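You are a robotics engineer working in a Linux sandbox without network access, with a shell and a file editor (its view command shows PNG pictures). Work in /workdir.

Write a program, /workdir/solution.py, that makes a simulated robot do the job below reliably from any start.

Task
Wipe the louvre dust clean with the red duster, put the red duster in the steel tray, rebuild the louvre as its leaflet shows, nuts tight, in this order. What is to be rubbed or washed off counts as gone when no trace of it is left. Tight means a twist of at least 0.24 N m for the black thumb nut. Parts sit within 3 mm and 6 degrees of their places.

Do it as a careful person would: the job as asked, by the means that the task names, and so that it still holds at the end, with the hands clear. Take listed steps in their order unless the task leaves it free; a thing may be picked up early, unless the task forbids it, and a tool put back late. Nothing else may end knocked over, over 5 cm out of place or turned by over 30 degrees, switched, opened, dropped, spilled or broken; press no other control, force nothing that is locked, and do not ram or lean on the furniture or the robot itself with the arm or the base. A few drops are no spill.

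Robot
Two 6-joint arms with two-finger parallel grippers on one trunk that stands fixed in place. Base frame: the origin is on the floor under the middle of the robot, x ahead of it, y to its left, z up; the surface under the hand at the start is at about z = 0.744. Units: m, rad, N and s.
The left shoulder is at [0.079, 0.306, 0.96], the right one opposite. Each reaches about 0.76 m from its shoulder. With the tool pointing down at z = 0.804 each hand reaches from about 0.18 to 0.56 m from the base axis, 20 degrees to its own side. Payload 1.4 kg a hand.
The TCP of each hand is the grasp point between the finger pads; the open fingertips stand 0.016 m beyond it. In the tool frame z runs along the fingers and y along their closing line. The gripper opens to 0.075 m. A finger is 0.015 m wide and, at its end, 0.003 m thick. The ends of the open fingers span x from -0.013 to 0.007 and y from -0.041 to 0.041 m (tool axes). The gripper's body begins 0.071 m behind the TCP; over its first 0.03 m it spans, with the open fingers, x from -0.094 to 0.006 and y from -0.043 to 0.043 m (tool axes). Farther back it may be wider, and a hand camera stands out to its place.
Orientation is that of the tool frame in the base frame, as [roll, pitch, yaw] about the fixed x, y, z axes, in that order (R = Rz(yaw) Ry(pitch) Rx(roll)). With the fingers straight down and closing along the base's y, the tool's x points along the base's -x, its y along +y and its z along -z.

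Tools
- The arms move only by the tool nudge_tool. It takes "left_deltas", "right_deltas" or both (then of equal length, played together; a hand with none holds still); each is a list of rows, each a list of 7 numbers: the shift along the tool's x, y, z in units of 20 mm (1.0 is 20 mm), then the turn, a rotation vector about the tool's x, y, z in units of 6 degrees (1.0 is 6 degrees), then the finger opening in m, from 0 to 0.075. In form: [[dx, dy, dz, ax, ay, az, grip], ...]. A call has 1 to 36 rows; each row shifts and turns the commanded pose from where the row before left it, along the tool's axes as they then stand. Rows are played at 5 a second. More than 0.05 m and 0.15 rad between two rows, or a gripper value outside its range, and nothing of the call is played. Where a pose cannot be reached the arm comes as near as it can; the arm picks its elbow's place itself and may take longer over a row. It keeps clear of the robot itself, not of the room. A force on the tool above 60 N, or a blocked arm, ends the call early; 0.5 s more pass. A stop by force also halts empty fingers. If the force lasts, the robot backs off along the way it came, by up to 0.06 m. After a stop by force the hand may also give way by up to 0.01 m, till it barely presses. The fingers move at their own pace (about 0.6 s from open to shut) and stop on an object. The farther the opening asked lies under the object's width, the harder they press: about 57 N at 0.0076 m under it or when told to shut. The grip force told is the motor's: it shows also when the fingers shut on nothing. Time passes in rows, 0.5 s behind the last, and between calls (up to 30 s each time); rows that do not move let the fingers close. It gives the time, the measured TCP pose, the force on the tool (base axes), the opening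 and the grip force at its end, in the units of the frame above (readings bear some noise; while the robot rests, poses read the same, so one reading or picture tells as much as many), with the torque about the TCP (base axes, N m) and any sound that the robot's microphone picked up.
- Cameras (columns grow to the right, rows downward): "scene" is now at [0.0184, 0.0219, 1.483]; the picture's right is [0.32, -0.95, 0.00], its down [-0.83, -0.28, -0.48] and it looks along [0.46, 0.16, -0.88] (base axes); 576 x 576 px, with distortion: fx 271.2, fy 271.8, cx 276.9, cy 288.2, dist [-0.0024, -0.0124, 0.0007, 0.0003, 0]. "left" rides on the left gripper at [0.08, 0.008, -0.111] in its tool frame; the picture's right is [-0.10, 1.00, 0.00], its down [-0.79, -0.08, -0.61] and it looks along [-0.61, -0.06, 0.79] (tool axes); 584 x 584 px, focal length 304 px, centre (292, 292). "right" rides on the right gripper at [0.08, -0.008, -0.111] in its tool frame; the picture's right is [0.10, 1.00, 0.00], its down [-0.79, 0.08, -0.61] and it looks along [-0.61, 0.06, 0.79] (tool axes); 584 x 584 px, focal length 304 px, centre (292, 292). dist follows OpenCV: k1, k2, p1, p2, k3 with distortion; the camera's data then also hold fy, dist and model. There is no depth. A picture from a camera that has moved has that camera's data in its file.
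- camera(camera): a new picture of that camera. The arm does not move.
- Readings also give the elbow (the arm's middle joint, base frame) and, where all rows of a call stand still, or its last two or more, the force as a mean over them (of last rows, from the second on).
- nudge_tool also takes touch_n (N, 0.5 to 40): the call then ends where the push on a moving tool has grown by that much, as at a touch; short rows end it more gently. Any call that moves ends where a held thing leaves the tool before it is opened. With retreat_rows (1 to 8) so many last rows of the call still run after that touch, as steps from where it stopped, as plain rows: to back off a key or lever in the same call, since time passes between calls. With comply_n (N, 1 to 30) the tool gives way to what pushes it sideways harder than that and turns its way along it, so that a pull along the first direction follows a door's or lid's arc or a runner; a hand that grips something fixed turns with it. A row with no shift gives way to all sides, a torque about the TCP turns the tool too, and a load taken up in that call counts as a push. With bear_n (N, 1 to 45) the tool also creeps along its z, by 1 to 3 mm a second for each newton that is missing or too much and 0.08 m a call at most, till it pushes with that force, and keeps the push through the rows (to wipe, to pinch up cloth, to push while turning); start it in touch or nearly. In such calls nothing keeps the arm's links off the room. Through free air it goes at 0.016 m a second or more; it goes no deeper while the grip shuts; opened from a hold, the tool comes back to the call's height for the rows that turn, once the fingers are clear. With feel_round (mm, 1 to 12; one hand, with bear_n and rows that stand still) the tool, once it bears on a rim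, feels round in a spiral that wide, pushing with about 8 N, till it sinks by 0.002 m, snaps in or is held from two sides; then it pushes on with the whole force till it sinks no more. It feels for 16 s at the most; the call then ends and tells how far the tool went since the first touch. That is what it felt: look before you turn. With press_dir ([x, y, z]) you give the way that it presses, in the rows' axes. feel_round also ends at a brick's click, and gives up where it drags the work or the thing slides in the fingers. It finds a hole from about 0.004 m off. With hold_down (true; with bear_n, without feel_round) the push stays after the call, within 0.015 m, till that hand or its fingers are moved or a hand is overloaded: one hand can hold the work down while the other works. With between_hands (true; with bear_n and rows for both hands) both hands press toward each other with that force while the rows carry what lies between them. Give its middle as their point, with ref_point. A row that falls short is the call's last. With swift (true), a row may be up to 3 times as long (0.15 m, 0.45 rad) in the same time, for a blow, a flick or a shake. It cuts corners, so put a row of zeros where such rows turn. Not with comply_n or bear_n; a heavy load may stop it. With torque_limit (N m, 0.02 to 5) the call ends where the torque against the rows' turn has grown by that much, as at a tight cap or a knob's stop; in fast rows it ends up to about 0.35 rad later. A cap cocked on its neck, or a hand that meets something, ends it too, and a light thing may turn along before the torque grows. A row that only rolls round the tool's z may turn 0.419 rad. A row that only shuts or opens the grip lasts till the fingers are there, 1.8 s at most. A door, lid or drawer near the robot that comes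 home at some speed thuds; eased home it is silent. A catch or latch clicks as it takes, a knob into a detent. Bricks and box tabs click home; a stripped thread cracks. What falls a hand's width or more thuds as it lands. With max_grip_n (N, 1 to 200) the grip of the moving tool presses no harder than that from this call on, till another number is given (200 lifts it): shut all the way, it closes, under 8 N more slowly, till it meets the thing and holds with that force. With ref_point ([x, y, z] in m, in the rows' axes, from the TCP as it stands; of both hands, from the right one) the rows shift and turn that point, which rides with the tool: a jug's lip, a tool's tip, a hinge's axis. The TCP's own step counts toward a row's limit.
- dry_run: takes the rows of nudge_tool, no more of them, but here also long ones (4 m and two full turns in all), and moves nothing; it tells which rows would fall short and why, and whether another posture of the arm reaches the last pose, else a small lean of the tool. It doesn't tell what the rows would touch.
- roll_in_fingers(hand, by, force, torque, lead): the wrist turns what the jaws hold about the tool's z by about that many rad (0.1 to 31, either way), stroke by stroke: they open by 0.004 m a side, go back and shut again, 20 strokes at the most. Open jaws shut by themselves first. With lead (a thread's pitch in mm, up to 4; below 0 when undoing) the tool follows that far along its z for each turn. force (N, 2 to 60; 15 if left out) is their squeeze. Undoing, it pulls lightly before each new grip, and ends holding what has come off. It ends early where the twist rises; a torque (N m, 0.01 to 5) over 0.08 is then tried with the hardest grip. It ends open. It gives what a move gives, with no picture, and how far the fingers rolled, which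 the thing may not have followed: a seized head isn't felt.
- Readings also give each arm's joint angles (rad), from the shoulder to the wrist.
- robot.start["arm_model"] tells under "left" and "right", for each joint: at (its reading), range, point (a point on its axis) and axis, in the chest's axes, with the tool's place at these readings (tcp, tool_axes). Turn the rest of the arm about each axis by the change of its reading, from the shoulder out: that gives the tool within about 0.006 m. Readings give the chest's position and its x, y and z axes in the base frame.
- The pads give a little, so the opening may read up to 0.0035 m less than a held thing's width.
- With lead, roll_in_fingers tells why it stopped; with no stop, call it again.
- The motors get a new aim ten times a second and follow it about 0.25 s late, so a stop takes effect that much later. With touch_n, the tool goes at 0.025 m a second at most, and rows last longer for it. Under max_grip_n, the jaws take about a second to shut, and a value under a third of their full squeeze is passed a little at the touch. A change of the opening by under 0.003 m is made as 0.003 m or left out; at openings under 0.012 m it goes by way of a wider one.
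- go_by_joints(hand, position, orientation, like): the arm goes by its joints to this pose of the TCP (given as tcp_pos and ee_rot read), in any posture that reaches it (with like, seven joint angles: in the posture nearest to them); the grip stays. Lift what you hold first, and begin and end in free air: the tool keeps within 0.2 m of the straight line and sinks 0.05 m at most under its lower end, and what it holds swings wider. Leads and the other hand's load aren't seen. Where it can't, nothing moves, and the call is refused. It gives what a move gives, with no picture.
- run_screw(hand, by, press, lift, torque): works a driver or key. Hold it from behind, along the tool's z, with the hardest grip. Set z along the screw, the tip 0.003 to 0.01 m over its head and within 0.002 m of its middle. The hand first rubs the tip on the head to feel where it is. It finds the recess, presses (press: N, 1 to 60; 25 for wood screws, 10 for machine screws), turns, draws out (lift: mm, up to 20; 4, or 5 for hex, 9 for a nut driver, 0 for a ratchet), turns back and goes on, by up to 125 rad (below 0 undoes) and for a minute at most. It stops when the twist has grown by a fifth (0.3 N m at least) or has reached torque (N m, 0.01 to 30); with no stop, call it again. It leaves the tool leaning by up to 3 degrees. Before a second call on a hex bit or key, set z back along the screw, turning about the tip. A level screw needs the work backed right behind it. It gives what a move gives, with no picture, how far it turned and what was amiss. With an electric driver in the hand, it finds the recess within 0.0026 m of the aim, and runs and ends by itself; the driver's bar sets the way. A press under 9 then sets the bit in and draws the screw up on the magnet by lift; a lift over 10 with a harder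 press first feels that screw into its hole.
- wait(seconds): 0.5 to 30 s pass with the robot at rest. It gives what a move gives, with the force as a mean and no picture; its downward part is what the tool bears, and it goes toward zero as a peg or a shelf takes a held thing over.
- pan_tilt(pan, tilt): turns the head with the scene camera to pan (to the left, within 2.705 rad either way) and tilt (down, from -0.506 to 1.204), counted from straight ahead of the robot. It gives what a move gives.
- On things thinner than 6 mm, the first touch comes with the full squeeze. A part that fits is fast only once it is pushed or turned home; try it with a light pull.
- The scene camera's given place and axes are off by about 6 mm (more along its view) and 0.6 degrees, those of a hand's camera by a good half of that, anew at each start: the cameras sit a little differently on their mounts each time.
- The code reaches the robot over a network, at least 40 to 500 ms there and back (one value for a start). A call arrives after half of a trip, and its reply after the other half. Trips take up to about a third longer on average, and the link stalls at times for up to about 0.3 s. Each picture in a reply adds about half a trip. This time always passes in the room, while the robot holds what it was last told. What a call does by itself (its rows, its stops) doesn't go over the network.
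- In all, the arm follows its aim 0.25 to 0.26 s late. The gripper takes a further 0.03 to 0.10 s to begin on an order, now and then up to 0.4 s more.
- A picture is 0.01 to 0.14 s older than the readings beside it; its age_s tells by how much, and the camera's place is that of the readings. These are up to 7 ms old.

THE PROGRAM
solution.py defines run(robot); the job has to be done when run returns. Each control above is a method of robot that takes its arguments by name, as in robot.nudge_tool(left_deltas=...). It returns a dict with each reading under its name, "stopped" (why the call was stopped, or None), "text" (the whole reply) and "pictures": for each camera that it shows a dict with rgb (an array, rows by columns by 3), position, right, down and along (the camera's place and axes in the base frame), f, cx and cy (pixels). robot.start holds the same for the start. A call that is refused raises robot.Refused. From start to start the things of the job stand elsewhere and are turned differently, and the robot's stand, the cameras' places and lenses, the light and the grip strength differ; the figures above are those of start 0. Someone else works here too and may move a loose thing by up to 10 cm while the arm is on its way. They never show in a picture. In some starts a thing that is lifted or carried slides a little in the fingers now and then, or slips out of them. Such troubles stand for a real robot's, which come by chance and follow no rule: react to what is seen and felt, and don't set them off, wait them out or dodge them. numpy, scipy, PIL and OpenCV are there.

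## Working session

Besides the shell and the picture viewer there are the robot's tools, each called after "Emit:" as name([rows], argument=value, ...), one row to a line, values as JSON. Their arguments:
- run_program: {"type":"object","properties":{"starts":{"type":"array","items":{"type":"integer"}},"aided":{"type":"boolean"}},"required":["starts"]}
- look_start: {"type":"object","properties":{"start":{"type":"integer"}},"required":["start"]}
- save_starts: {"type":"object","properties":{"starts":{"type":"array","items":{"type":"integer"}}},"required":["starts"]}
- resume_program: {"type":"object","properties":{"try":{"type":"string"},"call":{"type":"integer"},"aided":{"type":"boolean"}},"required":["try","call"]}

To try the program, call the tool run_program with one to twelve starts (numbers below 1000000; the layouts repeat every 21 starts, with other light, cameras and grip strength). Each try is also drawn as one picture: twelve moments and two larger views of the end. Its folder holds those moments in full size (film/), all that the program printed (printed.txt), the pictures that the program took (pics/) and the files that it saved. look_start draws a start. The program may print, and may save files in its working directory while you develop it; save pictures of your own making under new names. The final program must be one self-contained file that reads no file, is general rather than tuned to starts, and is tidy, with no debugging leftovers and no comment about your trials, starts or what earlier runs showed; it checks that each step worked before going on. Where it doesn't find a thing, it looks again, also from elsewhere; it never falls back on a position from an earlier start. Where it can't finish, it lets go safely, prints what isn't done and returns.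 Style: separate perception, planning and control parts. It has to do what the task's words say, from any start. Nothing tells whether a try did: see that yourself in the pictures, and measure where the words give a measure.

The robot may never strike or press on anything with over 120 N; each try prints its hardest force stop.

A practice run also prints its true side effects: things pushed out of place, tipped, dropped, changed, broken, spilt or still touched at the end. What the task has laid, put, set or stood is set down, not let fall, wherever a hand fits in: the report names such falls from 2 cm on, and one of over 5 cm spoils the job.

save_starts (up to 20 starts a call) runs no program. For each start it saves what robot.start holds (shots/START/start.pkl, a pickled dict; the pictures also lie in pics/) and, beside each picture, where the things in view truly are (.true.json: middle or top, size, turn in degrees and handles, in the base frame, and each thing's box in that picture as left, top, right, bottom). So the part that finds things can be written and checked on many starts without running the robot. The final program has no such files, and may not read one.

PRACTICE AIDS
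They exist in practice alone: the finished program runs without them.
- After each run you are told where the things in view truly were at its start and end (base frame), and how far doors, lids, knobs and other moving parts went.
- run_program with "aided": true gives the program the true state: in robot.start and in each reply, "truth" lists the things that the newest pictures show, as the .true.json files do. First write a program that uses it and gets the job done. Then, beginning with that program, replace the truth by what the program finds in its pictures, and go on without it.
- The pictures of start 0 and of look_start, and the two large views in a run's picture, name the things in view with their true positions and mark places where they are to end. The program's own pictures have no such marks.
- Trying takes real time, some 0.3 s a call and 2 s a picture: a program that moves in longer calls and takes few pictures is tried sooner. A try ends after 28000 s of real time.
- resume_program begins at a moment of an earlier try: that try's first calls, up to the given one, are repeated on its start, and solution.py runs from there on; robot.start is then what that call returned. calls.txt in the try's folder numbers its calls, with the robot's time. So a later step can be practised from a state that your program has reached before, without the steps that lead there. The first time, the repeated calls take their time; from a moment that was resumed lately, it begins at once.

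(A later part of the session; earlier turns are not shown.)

```bash
cd /workdir && cat dev/t29.py; sed -n '/^class Fit/,/^def /p' src/*.py
```

```text
from dv import *
ims=[]
for run,ns in zip(sys.argv[3::2],sys.argv[4::2]):
    for r in data(run)['pics']:
        if r['n'] in eval(f'[{ns}]'): ims.append(label(cv2.resize(canvas(getpic(run,r),blind=True),(int(sys.argv[1]),)*2,interpolation=cv2.INTER_AREA),f"{run[-2:]} {r['n']}"))
sheet(ims,'a',int(sys.argv[2]))
class Fit:
    """A shape laid onto the edges in a picture.

    The shape may move about a pivot, by as much as the covariance of such motions allows.
    """

    TRIALS = np.random.default_rng(0).normal(size=(24000, 6)).clip(-2.2, 2.2) * 1.2
    WEAKEST_EDGE = 4

    def __init__(self, picture, shape, place, covariance, pivot=None, screens=(), tones=None):
        self.picture, self.covariance, self.tones = picture, covariance, tones or shape.tones
        self.start = place if pivot is None else pivot
        self.in_pivot = inv(self.start) @ place
        points, tangents = shape.outline(apply(inv(place), [picture.eye])[0])
        free = ~np.any([np.zeros(len(points), bool)] + [box.hides(apply(place, points), picture.eye) for box in screens], 0)
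        self.points, self.tangents = apply(self.in_pivot, points[free]), tangents[free] @ self.in_pivot[:3, :3].T
        self.total, self.pivot = len(points), self.start
        self.matched = self.seen = 0
        self.information = np.zeros((6, 6))
        if picture.shows(apply(self.start, self.points)).sum() >= 6:
            self.search()

    @property
    def place(self):
        return self.pivot @ self.in_pivot

    @property
    def share(self):
        return self.matched / max(self.seen, 1)

    @property
    def motion(self):
        return untwist(inv(self.start) @ self.pivot)

    def slopes(self, pivot, normals):
        """How far each point moves across its edge, in pixels, for each small motion of the pivot."""
        local = self.picture.in_camera(apply(pivot, self.points))
        scaled = normals * self.picture.focal / np.maximum(local[:, 2:], 1e-3)
        pull = np.c_[scaled, -(scaled * local[:, :2]).sum(1) / np.maximum(local[:, 2], 1e-3)]
        pull = pull @ self.picture.camera[:3, :3].T @ pivot[:3, :3]
        return np.c_[np.cross(self.points, pull), pull]

    def search(self):
        world = apply(self.start, self.points)
        shown = self.picture.shows(world)
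        slopes = self.slopes(self.start, self.picture.normals(world, self.tangents @ self.start[:3, :3].T))[shown]
        doubt = np.sqrt(np.einsum("ni,ij,nj->n", slopes, self.covariance, slopes).mean())
        if doubt < 1.5:
            guesses, radii = [self.start], (4, 3, 2.5)
        else:
            guesses = [self.start] + self.guesses(doubt, slopes)
            radii = (10, 7, 5, 3.5, 2.5, 2.5) if doubt > 10 else (5, 3.5, 2.5, 2.5)
        results = [self.refine(pivot, radii) for pivot in guesses]
        _, self.pivot, self.matched, self.seen, self.information = max(results, key=lambda result: result[0])

    def guesses(self, doubt, slopes):
        """The few motions, out of many tried, that lay the outline best onto the blurred picture."""
        picture = self.picture
        motions = self.TRIALS[:int(np.clip(150 * doubt ** 2, 1500, len(self.TRIALS)))]
        motions = motions @ np.linalg.cholesky(self.covariance).T
        world = apply(self.start, self.points)
        near = np.flatnonzero(np.abs(picture.project(world) - picture.centre).max(1) < picture.centre.max() + 2 * doubt)
        near = near[np.linspace(0, len(near) - 1, min(len(near), 130)).astype(int)]
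        normals = picture.normals(world[near], self.tangents[near] @ self.start[:3, :3].T)
        pivots = self.start @ twist(motions)
        scores = (picture.agreement(picture.project(apply(pivots, self.points[near])), normals, self.tones, doubt / 5) ** 2).sum(1)
        metric, chosen = slopes.T @ slopes / len(slopes), []
        for _ in range(5):
            best = scores.argmax()
            chosen.append(pivots[best])
            apart = motions - motions[best]
            scores[((apart @ metric) * apart).sum(1) < max(2.5, doubt / 3) ** 2] = -1
        return chosen

    def measure(self, pivot, radius):
        """The strongest rise of the tone near each point: where it is, its normal, and whether there is one."""
        picture = self.picture
        world = apply(pivot, self.points)
        pixels, normals = picture.project(world), picture.normals(world, self.tangents @ pivot[:3, :3].T)
        steps = np.arange(-radius - 1, radius + 1.01, 0.5)
        across = pixels[:, None] + normals[:, None] * steps[:, None]
        aside = (normals[:, ::-1] * [-1.5, 1.5])[:, None]
        profiles = np.array([sum(picture.read(picture.tone(tone), across + k * aside) for k in (-1, 0, 1)) / 3
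                             for tone in self.tones])
        rise, steps = (profiles[..., 2:] - profiles[..., :-2]).max(0), steps[1:-1]
        peak = (rise * (1 - 0.4 * (steps / radius) ** 2))[:, 1:-1].argmax(1) + 1
        before, at, after = (rise[np.arange(len(peak)), peak + k] for k in (-1, 0, 1))
        offset = steps[peak] + np.clip(0.25 * (before - after) / np.minimum(before - 2 * at + after, -1e-6), -0.5, 0.5)
        shown = picture.shows(world)
        return pixels + normals * offset[:, None], normals, shown & (at > self.WEAKEST_EDGE), shown

    def refine(self, pivot, radii):
        prior = np.linalg.inv(self.covariance)
        for radius in radii:
            edges, normals, found, shown = self.measure(pivot, radius)
            for _ in range(4):
                misses = ((self.picture.project(apply(pivot, self.points)) - edges) * normals).sum(1)
                slopes = self.slopes(pivot, normals)
                weights = found / (max(radius / 5, 0.45) ** 2 + misses ** 2) / 4
                information = slopes.T @ (slopes * weights[:, None])
                motion = untwist(inv(self.start) @ pivot)
                pivot = pivot @ twist(-np.linalg.solve(information + prior, slopes.T @ (weights * misses) + prior @ motion))
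        matched = int((found & (np.abs(misses) < 1.1)).sum())
        merit = matched - 0.3 * (shown.sum() - matched) - 0.6 * motion @ prior @ motion
        return merit, pivot, matched, int(shown.sum()), information


def sharpness(picture, places, edges, tones):
class Fitter:
    """Takes rigid parts up, sets them down and works them into their seats."""

    SAG = 0.012
    BEFORE_GRASP = [(-25, 0, 60), (-25, 0, 80), (-10, 0, 60), (0, 0, 60), (0, 0, 80), (0, 0, 100)]
    AFTER_RELEASE = np.array([(ahead, aside, up) for aside in (100, 70, 40) for up in (60, 90) for ahead in (-15, 10, -45)])

    def __init__(self, workplace):
        self.workplace, self.room = workplace, workplace.room
        self.grasp = self.in_hand = None
        self.misgrasps = self.misfits = 0

    @property
    def holding(self):
        if self.grasp is None or self.grasp.arm.grip > 0:
            return False
        width, height = self.grasp.thing.part.size[1:]
        return 0.45 * width < self.grasp.arm.opening < 1.35 * width + height * abs(self.grasp.hold[2, 1])

    def is_held_back(self):
        """Whether the hand was stopped by a nut that has caught its thread."""
        if not (self.holding and self.grasp.thing.part is NUT and self.grasp.arm.stopped):
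            return False
        return norm(place_of(self.grasp.arm.tool @ self.in_hand) - place_of(self.grasp.goal)) < 0.015

    def look_closely(self, plan):
        """The thing that a plan is for, as the hand's camera sees it from just above."""
        self.workplace.use(plan.arm)
        self.workplace.travel(plan.arm, lookout(self.room, plan.arm.calibration, plan.tool, self.BEFORE_GRASP), grip=Hand.OPEN)
        return self.workplace.seen_again(plan.thing, plan.arm)

    def plan(self, things, goals):
        """A grasp for one of the goals; else one for a stopover; else a drag. Also tells whether it is the first."""
        part, arms = things[0].part, self.workplace.arms
        direct = plan = best_grasp(self.room, arms, things, goals)
        places = stopovers(self.room, arms, part, goals, direct.cost - AWKWARD / 2) if direct.cost > AWKWARD else []
        if places:
            plan = min(direct, best_grasp(self.room, arms, things, places, rough=True), key=lambda grasp: grasp.cost)
        if np.isinf(plan.cost) and part is NUT:
            plan = best_drag(self.room, arms, things, lambda nut: best_grasp(self.room, arms, [nut], goals + places).cost < 4)
        if np.isinf(plan.cost):
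            for thing in things:
                self.workplace.refute(thing)
            raise Trouble(f"no hand can get at the {part.name}")
        return plan, plan is direct

    def take(self, things, goals):
        """Picks up the handiest of these things in such a way that it can go to one of the goals."""
        viewed = []
        for _ in range(12):
            plan, direct = self.plan(things, goals)
            alike = [arm is plan.arm and norm(untwist(inv(tool) @ plan.tool) * np.repeat([0.03, 1], 3)) < 0.03 for arm, tool in viewed]
            if not any(alike[-1:]):
                viewed.append((plan.arm, plan.tool))
                planned_for, plan.thing = plan.thing.place, self.look_closely(plan)
                things = [plan.thing]
                if not any(alike) or np.abs(ends_of(plan.thing.part, plan.thing.place) - ends_of(plan.thing.part, planned_for)).max() > 0.012:
                    continue
            if direct:
                return self.pick(plan)
            if isinstance(plan, Drag):
                plan.arm.drag(plan.tool, plan.way)
                plan.thing.place = shifted(plan.thing.place, 0.8 * plan.way)
            else:
                self.pick(plan)
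                self.set_down()
            viewed = []
        raise Trouble(f"the {things[0].part.name} does not come to hand")

    def pick(self, grasp):
        arm, thing, tool = grasp.arm, grasp.thing, raised(grasp.tool, -0.002 * min(self.misgrasps, 2))
        above = raised(tool, grasp.grip.depth + 0.01)
        arm.glide(raised(tool, HOVER - 0.01), grasp.grip.opening, step=0.01)
        arm.glide(above, step=0.008)
        arm.settle(above, 0.0015)
        for _ in range(2):
            arm.press(tool)
            if abs(arm.miss(tool)[5]) < 0.002:
                break
        arm.set_fingers(0, grasp.grip.force)
        if thing.part is NUT and abs(arm.opening - NUT.size[2]) < 0.003:
            self.tip_over(grasp)
            raise Trouble("the nut stood on its rim")
        self.grasp, self.room.held, self.misfits = grasp, thing, 0
        self.misgrasps = 0 if self.holding else self.misgrasps + 1
        self.in_hand = grasp.grip.between_pads(inv(arm.tool) @ thing.place @ grasp.turn, arm.opening)
        if self.holding:
            self.room.bare_stands += [(thing.part, box) for box in thing.stand]
            thing.stand = []
            clear = lifted(self.room, arm.calibration, tool, self.load())
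            if norm((place_of(clear) - place_of(tool))[:2]) > 0.001:
                arm.glide(raised(tool, 0.035), step=0.008)
            arm.glide(clear, step=0.008)
        if not self.holding:
            raise Trouble(f"the fingers did not get the {thing.part.name}")

    def tip_over(self, grasp):
        """Pushes a nut that stands on its rim between the fingers over to the freer side."""
        arm, tool = grasp.arm, raised(grasp.tool, 0.016)
        ends = shifted(tool, np.outer([-0.03, 0.03], tool[:3, 1]))
        arm.set_fingers(grasp.grip.opening)
        arm.glide(tool)
        arm.press(ends[self.room.clearance(ends, grasp.grip.opening, [grasp.thing], table=False).argmax()], step=0.008)
        self.room.lose(grasp.thing)

    def load(self):
        """Points of the part in tool axes, as it is held and as it may sag."""
        skin = self.grasp.thing.part.skin()
        return apply(self.in_hand, np.vstack([skin, skin - self.SAG * UP]))

    def carry(self, height):
        """Brings the part over its goal and looks how it sits in the fingers. Tells whether it is seen there."""
        arm, part, tool = self.grasp.arm, self.grasp.thing.part, self.grasp.goal @ inv(self.in_hand)
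        seat = SEATS[part]
        tool = shifted(tool, seat.shift_to_show(place_of(inv(self.in_hand) @ arm.calibration.mount)) * self.grasp.goal[:3, 0])
        self.workplace.travel(arm, within_reach(arm.calibration, raised(tool, max(height + 0.02, 0.055))), self.load())
        for lift in (0, 0.008):
            arm.glide(raised(tool, height + lift), step=0.008)
            picture = self.workplace.picture(arm)
            if not self.holding:
                raise Trouble(f"the {part.name} has slipped out of the fingers")
            place = held_place(picture, part, arm.tool @ self.in_hand, arm.tool @ pose(Grip.PAD), seat.tones)
            if place is not None:
                self.in_hand = inv(arm.tool) @ place
                return True
        return False

    def set_down(self):
        """Lowers the part onto a flat place."""
        self.carry(0.025)
        self.grasp.arm.glide(raised(self.grasp.goal @ inv(self.in_hand), 0.025))
        self.grasp.arm.press(raised(self.grasp.goal @ inv(self.in_hand), self.grasp.overhang - 0.002))
        self.release()

    def put_back(self):
        """Sets the part down where it was taken from, to be looked for anew."""
        thing = self.grasp.thing
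        self.grasp.goal = thing.place @ self.grasp.turn
        self.set_down()
        self.room.lose(thing)

    def put_aside(self):
        """Sets the part down at a stopover that this grasp reaches, or else where it was taken from."""
        arm, thing = self.grasp.arm, self.grasp.thing
        places = [place @ turn for place in stopovers(self.room, self.workplace.arms, thing.part, [self.grasp.goal]) for turn in self.grasp.grip.turns]
        places = np.array([thing.place @ self.grasp.turn] + places)
        costs = hand_costs(self.room, arm.calibration, raised(places @ inv(self.in_hand), self.grasp.overhang + 0.005), arm.opening + 0.008, [thing])
        self.grasp.goal = places[np.argmin(np.r_[10, costs[1:]])]
        self.set_down()

    def rake(self, nut, is_handy, goal):
        """Draws a far nut nearer with a trim strip, and puts the strip down on the way to its goal."""
        strokes = rake_strokes(self.room, nut, is_handy)
        if not strokes:
            self.workplace.refute(nut)
            raise Trouble("a nut cannot be drawn within reach")
        self.take(self.room.all_of(STRIP), [place for place, _ in strokes])
        _, way = min(strokes, key=lambda stroke: norm(place_of(stroke[0]) - place_of(self.grasp.goal)))
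        start, self.grasp.goal = self.grasp.goal, shifted(self.grasp.goal, way)
        self.carry(0.04)
        self.grasp.arm.glide(raised(start @ inv(self.in_hand), 0.03), step=0.012)
        self.grasp.arm.drag(raised(start @ inv(self.in_hand), -0.003), way)
        self.room.things.remove(nut)
        self.grasp.goal = goal
        self.put_aside()

    def insert(self):
        """Works the part into its seat. Tells whether it has gone in far enough to be let go."""
< truncated lines 283-519 >
...lf):
        hanging = place_of(self.arm.tool) + np.array([(0.04, 0, -0.1), (-0.04, 0, -0.1), (0, 0.04, -0.1), (0, -0.04, -0.1)])
        return apply(inv(self.arm.tool), hanging)

    def has_duster(self):
        """Whether the duster hangs from the fingers; if not, where it lies is no longer known."""
        if self.arm is not None and self.arm.opening < 0.002:
            picture = self.workplace.picture(self.arm)
            red = picture.share_of("red", apply(self.arm.tool, np.stack(grid((0.012, 0.018), span(0.006, 0.003), [0.016]), -1)))
            if not red or red < 0.3:
                self.room.things.remove(self.room.held)
                self.arm = self.room.held = None
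        return self.arm is not None

    def pinches(self, cloth):
        return {arm: Pinch(self.room, arm, cloth) for arm in self.workplace.arms}

    def is_handy(self, cloth):
        return min(pinch.cost for pinch in self.pinches(cloth).values()) < 1.3

    def drawn_near(self):
        """Finds the duster, and draws it nearer if a hand could at best pinch its hem."""
        for drags_left in (2, 1, 0):
            self.workplace.find({DUSTER: 1})
            cloths = self.room.all_of(DUSTER)
            if not cloths:
                raise Trouble("the duster is not to be found")
            drag = drags_left and not self.is_handy(cloths[0]) and best_drag(self.room, self.workplace.arms, cloths, self.is_handy)
            if not drag or np.isinf(drag.cost):
                return cloths[0]
            self.come_over(drag.arm, drag.tool, drag.thing)
            drag.arm.drag(drag.tool, drag.way)
            self.room.things.remove(drag.thing)

    def come_over(self, arm, tool, cloth):
        self.workplace.use(arm)
        self.workplace.travel(arm, within_reach(arm.calibration, raised(tool, 0.09)), grip=Hand.OPEN)
        red = self.workplace.picture(arm).share_of("red", cloth.points[norm(cloth.points - place_of(tool)) < 0.06])
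        if red is not None and red < 0.65:
            self.room.things.remove(cloth)
            raise Trouble("the duster is not where it was seen")

    def take(self, pinch):
        arm, cloth = pinch.arm, pinch.cloth
        if np.isinf(pinch.cost):
            self.room.things.remove(cloth)
            raise Trouble("no hand can get at the duster")
        self.come_over(arm, pinch.tool, cloth)
        arm.glide(raised(pinch.tool, 0.05), Pinch.OPENING, step=0.01)
        arm.press(pinch.tool)
        arm.set_fingers(0)
        self.arm, self.room.held = arm, cloth
        arm.glide(raised(pinch.tool, HOVER), step=0.012)
        arm.glide(self.aloft(pinch.tool), step=0.02)
        if not self.has_duster():
            raise Trouble("the fingers did not get the duster")

    def fetch_for(self, points):
        """Gets the duster into a hand that reaches these points, by way of the other hand if need be."""
        costs = {arm: leaning(self.room, arm, points)[1] for arm in self.workplace.arms}
        if np.isinf(min(costs.values())):
            raise Trouble("no hand reaches there with the duster")
        for _ in range(3):
            if not self.has_duster():
                pinches = self.pinches(self.drawn_near())
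                self.take(pinches[min(pinches, key=lambda arm: pinches[arm].cost + min(costs[arm], 12))])
            if np.isfinite(costs[self.arm]):
                return
            self.lay(self.meeting_place())
        raise Trouble("the duster cannot be handed over")

    def meeting_place(self):
        """Where this hand can lay the duster down and the other can pinch it up."""
        other = self.workplace.other(self.arm)
        spots = free_spots(self.room, [arm.calibration for arm in self.workplace.arms], 0.05, most=8)
        loose = [thing.box() for thing in self.room.things if thing.part is not DUSTER]
        spots += [spot for spot in np.array([(0, v, TABLE) for v in (-0.06, -0.03, 0, 0.03)]) if self.room.distance(spot[None, None], loose)[0] > 0.045]
        costs = [leaning(self.room, self.arm, [spot + 0.02 * UP])[1] + Pinch(self.room, other, Cloth(spot[None], np.ones(1))).cost for spot in spots]
        if not np.isfinite(costs).any():
            raise Trouble("there is no place to hand the duster over")
        return spots[np.argmin(costs)]

    def lay(self, spot):
        """Lowers the duster onto a spot, lets go and looks where it lies."""
        arm, tips = self.arm, spot + 0.02 * UP
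        tool = on_fingertips(tips, leaning(self.room, arm, [tips])[0])
        self.workplace.travel(arm, self.aloft(tool), self.load())
        arm.glide(raised(tool, HOVER), step=0.015)
        arm.press(tool, step=0.01)
        arm.set_fingers(0.035)
        self.room.things.remove(self.room.held)
        arm.glide(raised(tool, HOVER), Hand.OPEN, step=0.01)
        arm.glide(self.aloft(tool), step=0.02)
        self.arm = self.room.held = None
        self.workplace.overview([DUSTER, TRAY])

    def stroke_ends(self):
        return np.c_[self.LANES, np.full(len(self.LANES), 0.008)]

    def wipe(self, depth):
        """Lands the duster on the far rail so that it trails inward, and strokes to and fro along the band."""
        arm = self.arm
        axes = leaning(self.room, arm, self.stroke_ends())[0]
        self.workplace.travel(arm, self.aloft(on_fingertips(np.array([0.06, -0.06, 0]), axes)), self.load())
        arm.press(on_fingertips(np.r_[self.LANES[0], 0.012], axes), step=0.015)
        path = np.vstack([np.linspace(a, b, int(norm(b - a) / 0.02) + 2)[1:] for a, b in zip(self.LANES, self.LANES[1:])])
        arm.play(arm.led(on_fingertips(np.c_[path, np.full(len(path), -depth)], axes)))
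        arm.glide(self.aloft(arm.tool), step=0.02)

    def dust_left(self):
        """Looks at the band from several places, past the duster. Tells whether any dust shows."""
        clean, dusty = np.zeros(len(BAND)), np.zeros(len(BAND))
        for v in (-0.07, 0.07, -0.13, 0.13, 0.0):
            if ((clean > 0) & (clean >= dusty)).mean() > 0.997:
                break
            joints, _ = viewpoint(self.room, self.arm.calibration, self.arm.q, [(0.15, v, 0)], nearest=0.2, gap=0.01, load=self.load())
            if joints is not None:
                self.arm.play(self.workplace.way_to(self.arm, joints, self.load()))
                seen, dust = dust_in(self.workplace.picture(self.arm))
                clean, dusty = clean + (seen & ~dust), dusty + dust
        return (dusty > clean).sum() > 5


# ======================================================================================================
# The job
# ======================================================================================================


class Job:
    """The task's steps in their order. Each one checks its result, and raises Trouble to be tried again."""

    TRIES = 7
    STOCK = {DUSTER: 1, TRAY: 1, STRIP: 2, VANE: 9, BAR: 1, NUT: 4}
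    STRIP_GOALS = [flat_pose(u, 0, STRIP.size[2], np.pi / 2) for u in STUDS[::2, 0]]
    NUT_GOALS = [pose([*stud, STRIP.size[2] + NUT.size[2]]) for stud in STUDS]

    def __init__(self, robot):
        self.robot, self.workplace, self.at_seat, self.attempt, self.rakings_left = robot, None, None, 0, 6
        self.steps = [("finding the louvre and its parts", "look_round"), ("wiping the dust off", "wipe"),
                      ("putting the duster in the tray", "stow_duster"), ("clearing the frame's opening", "clear_opening")]
        self.steps += [(f"fitting vane {i + 1}", "fit", VANE, pose([0, v, 0])) for i, v in enumerate(SLOTS)]
        self.steps += [("fitting the tie bar", "fit", BAR, flat_pose(0, 0, 0.008, np.pi / 2))]
        self.steps += [("bringing the nuts within reach", "gather_nuts")]
        self.steps += [(f"fitting trim strip {i + 1}", "fit", STRIP, goal) for i, goal in enumerate(self.STRIP_GOALS)]
        self.steps += [(f"fitting and tightening nut {i + 1}", "screw_on", NUT, goal) for i, goal in enumerate(self.NUT_GOALS)]

    def look_round(self):
        if self.workplace is None:
            self.workplace = Workplace(self.robot)
            self.room, self.fitter, self.wiper = self.workplace.room, Fitter(self.workplace), Wiper(self.workplace)
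        self.workplace.clear_view()
        self.workplace.find(self.STOCK)

    def wipe(self):
        for depth in (0.003, 0.006, 0.009):
            self.wiper.fetch_for(self.wiper.stroke_ends())
            self.wiper.wipe(depth)
            if not self.wiper.dust_left():
                return
        raise Trouble("some dust is still to be seen")

    def stow_duster(self):
        self.workplace.find({TRAY: 1})
        if not self.room.all_of(TRAY):
            raise Trouble("the tray is not to be found")
        tray = self.room.all_of(TRAY)[0]
        floor = place_of(tray.place) - (TRAY.size[2] - 0.004) * UP
        if all(np.isinf(leaning(self.room, arm, [floor + 0.02 * UP])[1]) for arm in self.workplace.arms):
            self.workplace.refute(tray)
            raise Trouble("no hand reaches the tray")
        self.wiper.fetch_for([floor + 0.02 * UP])
        self.wiper.lay(floor)
        if not self.room.all_of(TRAY):
            self.room.things.append(tray)
        if not any(cloth.lies_in(self.room.all_of(TRAY)[0], 0.85 - 0.025 * self.attempt) for cloth in self.room.all_of(DUSTER)):
            raise Trouble("the duster does not lie inside the tray")

    def clear_opening(self):
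        """Nuts that lie inside the frame would be shut in by the vanes, so they are set aside first."""
        arm = self.workplace.nearest_arm(np.zeros(3))
        for _ in range(5):
            inside = self.workplace.nuts_in_opening(arm)
            if not inside:
                return
            spots = free_spots(self.room, [arm.calibration], 0.05) or free_spots(self.room, [arm.calibration], 0.03)
            self.fitter.take(inside, [pose(spot + NUT.size[2] * UP) for spot in spots])
            self.fitter.set_down()
        raise Trouble("a nut still lies inside the frame")

    def gather_nuts(self):
        """A nut that the fingers cannot get behind is raked nearer while there is still a loose strip to do it with."""
        arms = self.workplace.arms
        if self.fitter.holding:
            self.fitter.put_aside()
        while self.rakings_left:
            self.workplace.find({NUT: len(STUDS), STRIP: 1})
            far = [nut for nut in self.room.all_of(NUT) if is_out_of_reach(self.room, arms, nut)]
            if not far or not self.room.all_of(STRIP):
                return
            self.rakings_left -= 1
            nut = self.workplace.seen_again(min(far, key=lambda nut: norm(place_of(nut.place))))
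            self.fitter.rake(nut, lambda nut: best_grasp(self.room, arms, [nut], [nut.place], rough=True).cost < 2, self.STRIP_GOALS[0])

    def fetch(self, part, goal):
        things = self.workplace.one_more(part)
        if not things:
            raise Trouble(f"no {part.name} is to be found")
        things = sorted((thing for thing in things if thing.astray), key=lambda thing: -thing.place[2, 3])[:1] or things
        if part is VANE:
            things = sorted(things, key=lambda thing: -thing.place[1, 3])[:1]
        self.fitter.take(things, [goal])

    def fit(self, part, goal):
        """After a try that got as far as the seat, looks there first, so that no seat gets a second part."""
        fitter, seat = self.fitter, SEATS[part]
        if fitter.holding and fitter.misfits > 1 and part is not VANE:
            fitter.put_aside()
        elif not fitter.holding and self.at_seat and fitter.sits_right(*self.at_seat, part, goal, seat.rest):
            return
        if not fitter.holding:
            self.fetch(part, goal)
        if not fitter.carry(seat.clear + 0.012) and part in (BAR, STRIP) and self.attempt % 3 == 0:
            fitter.put_back()
            raise Trouble(f"the {part.name} does not sit in the fingers as it should")
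        self.at_seat = fitter.grasp.arm, fitter.grasp.goal @ fitter.grasp.hold
        if not fitter.insert():
            raise Trouble(f"the {part.name} does not go into its seat")
        fitter.release()
        if not fitter.sits_right(*self.at_seat, part, goal, seat.rest):
            raise Trouble(f"the {part.name} is not seen down in its seat")

    def screw_on(self, part, goal):
        self.fit(part, goal)
        nut = min(self.room.all_of(part, fitted=True), key=lambda nut: norm(place_of(nut.place) - place_of(goal)))
        driver = NutDriver(self.workplace, nut)
        self.at_seat = driver.arm, driver.arm.tool
        tight = driver.run_down()
        if not (self.fitter.sits_right(*self.at_seat, part, goal) and tight):
            raise Trouble("the nut has not come down tight")

    def recover(self):
        """Backs the hands off the work, and forgets a part that a hand has lost."""
        if self.fitter.is_held_back():
            self.fitter.release()
        if self.fitter.grasp and not self.fitter.holding:
            self.fitter.grasp.arm.set_fingers(self.fitter.grasp.arm.opening + 0.012)
            self.room.held.place = self.fitter.grasp.arm.tool @ self.fitter.in_hand
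            self.room.lose(self.room.held)
            self.fitter.grasp = self.room.held = None
        for arm in self.workplace.arms:
            if arm.tool[2, 3] < 0.06:
                arm.press(within_reach(arm.calibration, raised(arm.tool, 0.07 - arm.tool[2, 3])), step=0.008)

    def do(self, action, *arguments):
        """Tries a step a few times. Gives what was wrong in the end, or None."""
        problem = self.at_seat = None
        for self.attempt in range(self.TRIES):
            try:
                if self.attempt and self.workplace:
                    self.recover()
                return getattr(self, action)(*arguments)
            except Trouble as trouble:
                problem = str(trouble)
        return problem

    def finish(self):
        """Puts down what a hand may still hold, and takes the hands clear."""
        self.recover()
        if self.fitter.holding:
            self.fitter.put_aside()
        if self.wiper.has_duster():
            self.wiper.lay(place_of(self.room.held.place) - DUSTER.size[2] * UP)
        for arm in self.workplace.arms:
            self.workplace.park(arm)

    def run(self):
        """After a step that cannot be done, only the steps of its own kind are still tried."""
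        failed = []
        while self.steps and all(step[1:3] == self.steps[0][1:3] for step in failed):
            problem = self.do(*self.steps[0][1:])
            step = self.steps.pop(0)
            if problem:
                failed.append(step)
                print(f"Not done: {step[0]}, as {problem}.")
            if self.workplace and (failed or not self.steps):
                self.do("finish")
        if self.steps:
            print("Not begun: " + ", ".join(step[0] for step in self.steps) + ".")


def run(robot):
```

```bash
cd /workdir && cat > dev/x10.py <<'E'
def _stroke(self,start,end,force):
    back, forth = np.r_[self.yaw, self.sweep(self.yaw, start)], np.r_[start, self.sweep(start, end)]
    joints = self.arm.led(self.turning.tools(np.r_[back, forth]))
    joints[0] = self.arm.aimed_joints
    grips = np.r_[np.full(len(back), Turning.OPENING), np.zeros(len(forth))]
    n=_H['ns']=_H.get('ns',0)+1;a=self.arm
    if n<3:
        LOG('slack',a.kinematics.slack(joints).round(2));LOG('q',joints[len(back):].round(2).tolist())
        LOG('DRY',a.robot.r.dry_run(**{a.name+'_deltas':np.round([r for r,_ in a.rows_to(joints,grips,3)],6).tolist()})['text'][:500])
    cuts={2:range(1,len(joints)),3:[len(back)],4:[len(back)+1],5:[len(back)+3]}.get(n,[])
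    LOG('stroke',n)
    for j,g in zip(np.split(joints,cuts),np.split(grips,cuts)):
        slipped = not a.play(j, g, may_stop=True, swift=True, max_grip_n=force)
        if slipped: break
    self.yaw = min(forth, key=lambda yaw: norm(self.arm.miss(self.turning.tools(yaw))[:3]))
    if n>7: _H['job'].workplace.picture(a);raise Exception('enough')
    return False
NutDriver.stroke=_stroke
E
python dev/build.py log.py job.py "RESUME=('043_start151',469)" "STEPS=lambda s:s[:1]" x10.py x9.py
```

```text
(no output)
```

Emit:
resume_program(try="043_start151", call=469, aided=true)

```text
start 151: the program ran to its end; ended at 885 s after 77 calls; force stops 0; side effects: louvre nut0 is still touched; picture: runs/045_start151/film.png
truly, at the start (base frame, m): red duster middle [0.557, -0.414, 0.752], its own corners [[0.574, -0.343, 0.751], [0.588, -0.407, 0.742], [0.666, -0.46, 0.744], [0.535, -0.357, 0.752]], 34% lying open; louvre dust middle [0.581, -0.15, 0.778], turned -101.0 degrees; steel tray top [0.362, -0.579, 0.745], turned -88.0 degrees; washed vane middle [0.489, 0.201, 0.762], turned -101.0 degrees; washed vane middle [0.484, 0.176, 0.762], turned -101.0 degrees; washed vane middle [0.479, 0.15, 0.762], turned -101.0 degrees; washed vane middle [0.474, 0.125, 0.762], turned -101.0 degrees; washed vane middle [0.469, 0.099, 0.762], turned -101.0 degrees; washed vane middle [0.361, -0.34, 0.762], turned -107.0 degrees; washed vane middle [0.354, -0.365, 0.762], turned -107.0 degrees; washed vane middle [0.346, -0.39, 0.762], turned -107.0 degrees; washed vane middle [0.339, -0.415, 0.762], turned -107.0 degrees; tie bar middle [0.644, -0.225, 0.749], turned -87.0 degrees; trim strip middle [0.61, 0.288, 0.756], turned -11.0 degrees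; trim strip middle [0.598, 0.229, 0.756], turned -11.0 degrees; black thumb nut middle [0.379, 0.069, 0.748], turned 94.0 degrees
truly, at the end (base frame, m): red duster middle [0.369, -0.566, 0.761], its own corners [[0.411, -0.543, 0.746], [0.386, -0.526, 0.746], [0.441, -0.563, 0.747], [0.368, -0.512, 0.773]], 24% lying open; steel tray top [0.362, -0.579, 0.745], turned -88.0 degrees; washed vane middle [0.473, -0.015, 0.764], turned -101.0 degrees; washed vane middle [0.467, -0.042, 0.764], turned -101.0 degrees; washed vane middle [0.461, -0.07, 0.764], turned -101.0 degrees; washed vane middle [0.455, -0.097, 0.764], turned -101.0 degrees; washed vane middle [0.45, -0.124, 0.764], turned -101.0 degrees; washed vane middle [0.446, -0.152, 0.764], turned -101.0 degrees; washed vane middle [0.441, -0.179, 0.764], turned -101.0 degrees; washed vane middle [0.435, -0.207, 0.764], turned -101.0 degrees; washed vane middle [0.43, -0.235, 0.764], turned -101.0 degrees; tie bar middle [0.45, -0.125, 0.778], turned -101.0 degrees; trim strip middle [0.538, -0.141, 0.78], turned -101.0 degrees; trim strip middle [0.366, -0.108, 0.78], turned -101.0 degrees; black thumb nut middle [0.565, 0.004, 0.794], turned -144.0 degrees; black thumb nut middle [0.666, 0.015, 0.748], turned -42.0 degrees
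```

```bash
cd /workdir && sed -n '/sits True/,$p' runs/045_start151/log.txt | grep -v pic | sed -E 's/ +/ /g; s/\. / /g; s/^\[[0-9]+\] //; s/V s //' | cut -c1-420 | head -50
```

```text
sits True ['true', ([89.7, 149.5, 18.0], 0)]
press [-0.1 -1.2 1 ] 1.3
slack [0.74 0.71 0.65 0.54 0.36 0.36 0.57 0.68 0.73 0.73 0.67 0.56 0.36]
q [[0.62, 1.17, 0.78, 0.78, 2.03, 0.78], [0.59, 1.05, 0.99, 0.58, 1.9, 0.53], [0.56, 1.0, 1.1, 0.45, 1.77, 0.31], [0.53, 0.97, 1.15, 0.4, 1.62, 0.1], [0.51, 0.98, 1.15, 0.4, 1.48, -0.11], [0.48, 1.03, 1.09, 0.46, 1.33, -0.32], [0.46, 1.08, 0.98, 0.58, 1.2, -0.54], [0.44, 1.17, 0.78, 0.78, 1.09, -0.78]]
DRY every row is in reach
stroke 1
-62 [ 0.5 0.3 0.2 1.5 -2 ] 21.7 21 [-6 1 -0.] [0.28 0.37 0.21] 
slack [0.36 0.57 0.68 0.73 0.73 0.67 0.56 0.36 0.36 0.57 0.68 0.73 0.73 0.67 0.56 0.36]
q [[0.62, 1.17, 0.78, 0.78, 2.03, 0.78], [0.59, 1.05, 0.99, 0.58, 1.9, 0.53], [0.56, 1.0, 1.1, 0.45, 1.77, 0.31], [0.53, 0.97, 1.15, 0.4, 1.62, 0.1], [0.51, 0.98, 1.15, 0.4, 1.48, -0.11], [0.48, 1.03, 1.09, 0.46, 1.33, -0.32], [0.46, 1.08, 0.98, 0.58, 1.2, -0.54], [0.44, 1.17, 0.78, 0.78, 1.09, -0.78]]
DRY every row is in reach
stroke 2
-63 [ 0.4 -0.2 0.6 1.2 -0.9] 39.8 0 [-5 1 -0.] [ 0.05 -0.03 0.08] 
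-51 [ 0.2 0.9 -2.8 1.4 -6.9] 40.0 0 [ 2 -1 -1.] [-0.02 0 -0.06] 
-38 [-0.2 0.1 -0.5 -2.1 -0.2] 39.8 0 [ 4 -2 -0.] [ 0.02 0.03 -0.04] 
-26 [ 0.2 0.4 -1.4 -1.1 -1.3] 39.8 0 [ 1 -0 -0.] [-0.02 -0.01 -0.06] 
-12 [ 0.2 0 -1.1 -1 -1.5] 39.8 0 [-2 2 -0.] [-0.05 -0.02 -0.06] 
0 [-0.1 -0.3 -0.6 -1.2 1.3] 39.8 0 [-4 4 2.] [-0.04 -0.03 -0.01] 
13 [ 0.1 0.2 -0.9 -0.6 -1.8] 39.8 0 [-6 5 1.] [-0.06 -0.04 -0.03] 
26 [-0 0 -2.4 0.1 -1.6] 39.8 0 [-6 4 -0.] [-0.07 0 -0.05] 
26 [-0.2 -0.3 0.1 -1.7 -1.6] 22.0 20 [1 0 1.] [-0.18 0 0.01] 
13 [-0.3 -0.3 1 0.5 -0.4] 22.0 20 [ 8 -6 -2.] [-0.04 0.44 0.19] 
1 [-0.4 -0.3 1.1 0.6 -0.9] 22.0 20 [ 7 -5 -1.] [0.07 0.29 0.17] 
-12 [-0.3 -0 0.6 0.1 -1.1] 22.0 20 [ 8 -4 0.] [0.15 0.42 0.17] 
-24 [-0.2 0.1 0.2 0.4 -1.4] 21.7 20 [ 4 -3 -3.] [0.13 0.42 0.18] 
-38 [ 0 0.4 0.2 0.7 -2.5] 21.7 20 [-8 2 0.] [-0.02 -0.12 0.14] 
-51 [ 0.2 0.2 0.5 1.1 -1.9] 22.0 20 [-6 1 -1.] [0.19 0.35 0.14] 
-63 [ 0.4 0.1 0.7 1.1 -1.8] 22.0 20 [-6 2 -0.] [0.3 0.26 0.14] 
stroke 3
24 [ 2 4.7 -20.2 3.7 -1.9] 39.5 0 [-1 0 1.] [-0.02 0.08 -0.13] 
-63 [ 1.7 2.4 -8.4 13 -2.2] 11.5 19 [-2 2 1.] [ 0.03 -0.09 0.04] 
stroke 4
25 [ 0.2 2.6 -13.5 -5.8 -1.7] 13.5 16 [-1 -2 3.] [-0.05 -0.03 0 ] 
-63 [ 1.8 2.5 -7.9 12.8 -1.9] 12.3 19 [-6 4 2.] [ 0.02 -0.12 0.02] 
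stroke 5
0 [ 1.2 3.8 -15.6 0.9 -1.2] 12.5 16 [-0 -2 2.] [ 0.05 -0.14 0.08] 
-63 [ 1.8 2.3 -8.3 12.6 -2.1] 11.8 19 [-3 3 3.] [-0.02 -0.07 0.02] 
stroke 6
STOPPED nudge_tool stopped in row 13 (left hand): the held thing left the tool; the commanded pose is now the measured one {'swift': True, 'max_grip_n': 20}
-15 [ 1.6 5.6 -24 3 -3.2] 0.0 23 [0 0 1.] [0.04 0.1 0.03] S
stroke 7
-63 [-1 -0.6 2.3 -2.3 0.7] 22.0 20 [-7 2 0.] [0 0.18 0.08] 
stroke 8
-64 [-1 -0.4 2.7 -2.5 0.7] 21.7 20 [-9 4 0.] [-0.25 -0.1 0.04] 
Traceback (most recent call last):
 File "solution.py", line 2988, in run
 job.run()
 ~~~~~~~^^
 File "solution.py", line 2824, in run
 problem = self.do(*self.steps[0][1:])
 File "solution.py", line 2919, in g
```

```bash
cd /workdir && cat > /tmp/e2.py <<'E'
import sys;sys.path.insert(0,'/workdir/dev')
from ed import *
cut('85','    def stroke(self, start, end, force):','    def run_down(self):','''    def is_off(self):
        return norm(self.arm.miss(self.turning.tools(self.yaw))[3:5]) > 0.005

    def has_nut(self):
        return abs(self.arm.opening - NUT.size[1]) < 0.003 and not self.is_off()

    def turn(self, yaw, grip, **options):
        """Sets the fingers and goes round to a yaw. Tells whether it got there."""
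        yaws = np.r_[self.yaw, self.sweep(self.yaw, yaw)]
        joints = np.vstack([self.arm.aimed_joints, self.arm.led(self.turning.tools(yaws))[1:]])
        arrived = self.arm.play(joints, grip, may_stop=True, swift=self.turning.upright, **options)
        self.yaw = min(yaws, key=lambda yaw: norm(self.arm.miss(self.turning.tools(yaw))[:3]))
        return arrived

    def stroke(self, start, end, force):
        """Opens, goes round to the start, shuts and turns to the end. Tells whether the nut held back."""
        self.turn(start, Turning.OPENING)
        if self.is_off():
            self.arm.anchor()
        return not self.turn(end, 0, max_grip_n=force) or self.arm.moment[2] > self.SEATED

    def tighten(self):
        """Turns on in small steps with a firm grip. Tells whether the nut stood the twist that makes it tight."""
        start = min(self.turning.first, (self.turning.first + self.turning.last) / 2 + 0.35)
        self.stroke(start, start, self.TIGHTENING_GRIP)
        for _ in range(7):
            yaws = np.linspace(self.yaw, self.yaw - 0.11, 4)[1:]
            self.arm.play(self.arm.led(self.turning.tools(yaws)), may_stop=True)
            self.yaw = yaws[-1]
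            if self.arm.moment[2] > self.TIGHT or not self.has_nut():
                return self.has_nut()
        return False

''')
sub('65',('self.cost, self.hold, self.first, self.last = cost, hold, stroke[-1], stroke[0]','self.cost, self.hold, self.first, self.last, self.upright = cost, hold, stroke[-1], stroke[0], tilt < 12 * DEG'))
sub('dev/job.py',("_TW=[]\n","_TW=[]\nwrap_method(NutDriver,'is_off',lambda s,r:r and _TW.append('OFF%d'%round(norm(s.arm.miss(s.turning.tools(s.yaw))[3:5])*1000)))\n"))
E
python /tmp/e2.py; python dev/build.py log.py job.py "RESUME=('043_start151',469)" "STEPS=lambda s:s[:3]" x9.py
```

```text
(no output)
```

Emit:
resume_program(try="043_start151", call=469, aided=true)

```text
start 151: the program ran to its end; ended at 1604 s after 364 calls; force stops 0; side effects: none; picture: runs/046_start151/film.png
truly, at the start (base frame, m): red duster middle [0.557, -0.414, 0.752], its own corners [[0.574, -0.343, 0.751], [0.588, -0.407, 0.742], [0.666, -0.46, 0.744], [0.535, -0.357, 0.752]], 34% lying open; louvre dust middle [0.581, -0.15, 0.778], turned -101.0 degrees; steel tray top [0.362, -0.579, 0.745], turned -88.0 degrees; washed vane middle [0.489, 0.201, 0.762], turned -101.0 degrees; washed vane middle [0.484, 0.176, 0.762], turned -101.0 degrees; washed vane middle [0.479, 0.15, 0.762], turned -101.0 degrees; washed vane middle [0.474, 0.125, 0.762], turned -101.0 degrees; washed vane middle [0.469, 0.099, 0.762], turned -101.0 degrees; washed vane middle [0.361, -0.34, 0.762], turned -107.0 degrees; washed vane middle [0.354, -0.365, 0.762], turned -107.0 degrees; washed vane middle [0.346, -0.39, 0.762], turned -107.0 degrees; washed vane middle [0.339, -0.415, 0.762], turned -107.0 degrees; tie bar middle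 [0.644, -0.225, 0.749], turned -87.0 degrees; trim strip middle [0.61, 0.288, 0.756], turned -11.0 degrees; trim strip middle [0.598, 0.229, 0.756], turned -11.0 degrees; black thumb nut middle [0.379, 0.069, 0.748], turned 94.0 degrees
truly, at the end (base frame, m): red duster middle [0.369, -0.566, 0.761], its own corners [[0.411, -0.543, 0.746], [0.386, -0.526, 0.746], [0.441, -0.563, 0.747], [0.368, -0.512, 0.773]], 24% lying open; steel tray top [0.362, -0.579, 0.745], turned -88.0 degrees; washed vane middle [0.473, -0.015, 0.764], turned -101.0 degrees; washed vane middle [0.461, -0.07, 0.764], turned -101.0 degrees; washed vane middle [0.455, -0.097, 0.764], turned -101.0 degrees; washed vane middle [0.45, -0.124, 0.764], turned -101.0 degrees; washed vane middle [0.446, -0.152, 0.764], turned -101.0 degrees; washed vane middle [0.441, -0.179, 0.764], turned -101.0 degrees; washed vane middle [0.435, -0.207, 0.764], turned -101.0 degrees; washed vane middle [0.43, -0.235, 0.764], turned -101.0 degrees; tie bar middle [0.45, -0.125, 0.778], turned -101.0 degrees; trim strip middle [0.536, -0.142, 0.78], turned -101.0 degrees; trim strip middle [0.366, -0.108, 0.78], turned -101.0 degrees; black thumb nut middle [0.565, 0.004, 0.79], turned 126.0 degrees; black thumb nut middle [0.7, 0.409, 0.748], turned 74.0 degrees; black thumb nut middle [0.393, 0.038, 0.79], turned -64.0 degrees
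```

```bash
cd /workdir && cat > dev/t60.py <<'E'
import glob,re,sys,math
num=lambda s:[float(x) for x in re.findall(r'-?\d+\.?\d*',s)]
for f in sorted(glob.glob('/workdir/runs/%s*/log.txt'%sys.argv[1])):
    for l in open(f):
        if '  V ' in l:
            v=num(l.split(' V ')[1]);print(('t' if ' V t' in l else '')+f"{math.hypot(v[3],v[4]):.0f}/{v[5]:.0f}"+('' if v[6]>30 else f":{v[6]:.0f}m{v[-1]*100:.0f}"),end=' ')
        elif re.search('driven|sits|seen|TROUBLE|Error',l): print('\n'+l.strip()[:200],end=' ')
E
python dev/t60.py 046
```

```text
[518]   seen [-0.2  0.4] 
[518] sits True ['true', ([89.7, 149.5, 18.0], 0)] 1/-1 1/-1:22m-1 2/-2 2/-2:22m6 2/-1 1/-1:22m5 1/-1 1/-2:22m20 1/1 1/1:23m-1 t1/1:23m3 t1/1:23m9 t1/1:23m3 t0/0:23m4 t1/0:23m2 t0/0:23m-1 t1/0:23m2 2/-1 1/-1:22m3 3/-2 2/-2:22m17 2/1 1/1:23m4 t1/2:23m5 t1/1:23m4 t1/1:23m2 t1/1:23m5 t0/0:23m8 t1/1:23m8 t1/1:23m5 1/-0 2/-2:22m8 2/-1 1/-2:22m26 1/2 1/1:23m6 t0/2:23m2 t0/2:23m9 t0/1:23m3 t0/1:23m-1 t1/0:23m8 t1/0:23m3 t1/1:23m4 1/-0 1/-1:22m9 2/0 1/-1:22m5 2/-1 2/-2:22m4 3/-2 2/-2:22m9 3/-0 2/-1:22m5 3/-1 3/-2:22m31 3/2 1/1:23m0 t1/2:23m4 t2/1:23m8 t1/1:23m1 t1/0:23m7 t2/0:23m6 t2/0:23m5 t2/0:23m11 3/-0 2/-1:22m10 3/0 3/-0:22m4 3/-0 3/-1:22m9 3/1 1/-1:22m8 3/0 2/-2:22m8 3/1 2/-2:22m4 5/1 3/-1:22m4 3/1 3/0:22m30 4/2 2/1:23m6 t3/2:23m47 t6/-1 t9/37 
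[609] driven True left 90 0 tilt 35.0 roll 0.0 -1 6 5 20 -1 T2 3 17 4 T5 8 26 6 T4 9 5 4 9 5 31 0 T11 10 4 9 8 8 4 4 30 6 T47 
[615]   seen [0.8 0.1] 
[615] sits True ['true', ([89.7, 149.5, 12.0], 0)] 
[707]   seen [-0.1  0.7] 
[707] sits True ['true', ([86.5, -146.0, 18.0], 0)] 1/-2 0/-1:23m6 1/-1 1/-2:23m10 1/-2 1/-2:22m3 0/-2 1/-2:23m9 1/-2 1/-2:22m9 3/-1 1/-2:23m11 2/-2 0/-2:22m6 2/-0 1/-1:23m8 2/-1 1/-1:22m5 1/-1 0/-1:23m7 2/-1 1/-2:22m4 3/0 2/-1:23m11 2/-1 1/-1:23m6 3/0 10/0:22m34 2/-4 1/-3:22m2 t3/-4:22m30 t3/-3:22m32 t3/-4:22m39 t3/-3:22m69 t3/-3 t4/34 
[748] driven True right 160 0 tilt -0.0 roll 0.0 6 10 3 9 9 11 6 8 5 7 4 11 6 34 2 T69 
[754]   seen [0.1 0.5] 
[754] sits True ['true', ([86.5, -146.0, 12.0], 0)] 
[789]   seen [-0.2  0.6] 
[789] sits True ['true', ([-85.7, 151.5, 18.0], 0)] 1/-2 0/-2:23m3 1/-2 0/-2:23m6 1/-1 1/-1:22m9 0/-2 1/-2:23m4 2/-1 1/-1:22m4 1/-0 0/-0:23m4 2/-0 1/-1:22m6 2/-0 0/-2:23m3 2/0 1/-0:22m5 2/1 1/1:23m9 3/0 0/-0:22m6 2/1 0/0:23m3 3/1 0/1:23m2 2/0 2/0:23m26 0/-2 1/-2:23m-1 t2/-3:23m75 t2/-0 t3/41 
[827] driven True left 160 0 tilt -0.0 roll 0.0 3 6 9 4 4 4 6 3 5 9 6 3 2 26 -1 T75 
[833]   seen [-0.1  0.4] 
[833] sits True ['true', ([-85.7, 151.5, 12.0], 0)] 
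```

```bash
cd /workdir && cat > /tmp/e3.py <<'E'
import sys;sys.path.insert(0,'/workdir/dev')
from ed import *
sub('85',('''    def is_off(self):
        return norm(self.arm.miss(self.turning.tools(self.yaw))[3:5]) > 0.005
''','''    def offset(self):
        return norm(self.arm.miss(self.turning.tools(self.yaw))[3:5])
'''),('< 0.003 and not self.is_off()','< 0.003 and self.offset() < 0.008'),('if self.is_off():','if self.offset() > 0.0035:'))
sub('dev/job.py',("wrap_method(NutDriver,'is_off',lambda s,r:r and _TW.append('OFF%d'%round(norm(s.arm.miss(s.turning.tools(s.yaw))[3:5])*1000)))","wrap_method(NutDriver,'offset',lambda s,r:r>.0035 and _TW.append('o%d'%round(r*1000)))"))
E
python /tmp/e3.py; sed -n '/^def fit_to_views/,/^def seated/p' src/*.py | head -30; sed -n '/^class Nut(/,/^FRAME\|^VANE/p' src/20* | head -30; cd dev; cat > t61.py <<'E'
from dv import *
ims=[]
for run,ns in zip(sys.argv[1::2],sys.argv[2::2]):
    for r in data(run)['pics']:
        if r['n'] in eval(f'[{ns}]'):
            p=getpic(run,r);g=Job.NUT_GOALS[0];c=p.project([place_of(g)-.006*UP])[0].astype(int);sc=6;o=canvas(p,sc)
            for T,col in ((g,(255,0,0)),(raised(g,.004),(0,255,0))): dots(o,p,apply(T,NUT.outline(apply(inv(T),[p.eye])[0])[0]),col,sc,24)
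            ims.append(label(o[max(c[1]-28,0)*sc:(c[1]+28)*sc,max(c[0]-28,0)*sc:(c[0]+28)*sc].copy(),f"{run[-2:]} {r['n']}"));print(r['n'],(p.eye-place_of(g))*1000,[(f[2:],(place_of(f[1])-place_of(g))*1000) for f in r['fits']])
sheet(ims,'a',4)
E
python t61.py 043_start151 498,501,520,523
```

```text
def fit_to_views(pictures, part, place, doubt, **options):
    """One pose that suits several pictures, and the share of the part's edges that they show there."""
    for picture in pictures:
        fit = Fit(picture, part, place, doubt, **options)
        place, doubt = fit.place, np.linalg.inv(np.linalg.inv(doubt) + fit.information / 4) + spread(0.05, 0.15)
    fits = [Fit(picture, part, place, spread((0.3, 0.1, 0.1), 0.3), **options) for picture in pictures]
    return place, np.mean([fit.share if fit.seen > 0.15 * fit.total else 0.3 for fit in fits])


def seated_place(pictures, part, goal, misfits, tones, screens):
class Nut(Part):
    def outline(self, eye):
        """Where a cylinder's side is seen, its outline follows the lower rim, elsewhere the upper one."""
        radius, height = self.size[0] / 2, self.size[2]
        rim = np.c_[circle(radius, count=48), np.zeros(48)]
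        faces_eye = (rim[:, :2] * (eye[:2] - rim[:, :2])).sum(1) > 0
        rim[faces_eye, 2] = -height
        keep = (faces_eye == np.roll(faces_eye, 1)) & (faces_eye == np.roll(faces_eye, -1))
        return rim[keep], np.cross(UP, rim[keep]) / radius


def frame_edges():
    half_opening = [(-85.1, -132), (-5.4, -132), (-5.4, -141.4), (5.4, -141.4), (5.4, -132), (85.1, -132)]
    half_band = [(119, -89.8), (141.1, -105.6), (143.5, -155.3), (154.3, -155.3)]
    edges = ring_of(rectangle(-103, 158, -165, 165))
    edges += ring_of((half_opening + [(-u, -v) for u, v in half_opening])[::-1])
    edges += ring_of((half_band + [(u, -v) for u, v in half_band[::-1]])[::-1])
    sides = np.r_[-132, np.add.outer(SLOTS[::-1] / MM, [-3.56, 3.56]).ravel(), 132].reshape(-1, 2)
    for v0, v1 in sides:
        for tooth, back in ((rectangle(73.7, 82, v0, v1), 1), (rectangle(-82, -73.7, v0, v1), 3)):
            edges += [edge for i, edge in enumerate(ring_of(tooth, -4.3))
                      if i != back and np.abs(np.array(edge)[:, 1]).min() < 130 * MM]
    return edges


FRAME = Shape(["light"], frame_edges(), 5 * MM, 2)
498 [-132.86  148.42  151.52] [((29, 44), array([-0.04, -0.07,  6.05])), ((29, 44), array([ 0.05, -0.26,  5.85]))]
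501 [-177.15  -14.1   151.15] [((30, 44), array([ 0.  , -0.24,  5.77])), ((30, 44), array([-0.  , -0.25,  5.75]))]
520 [-126.58  160.73  146.17] [((28, 44), array([-0.17, -0.05, -0.46])), ((12, 23), array([-0.25,  0.04, -0.61]))]
523 [-190.51  -24.67  145.06] [((6, 23), array([-0.22, -0.01, -0.53])), ((6, 23), array([-0.25,  0.01, -0.56]))]
```

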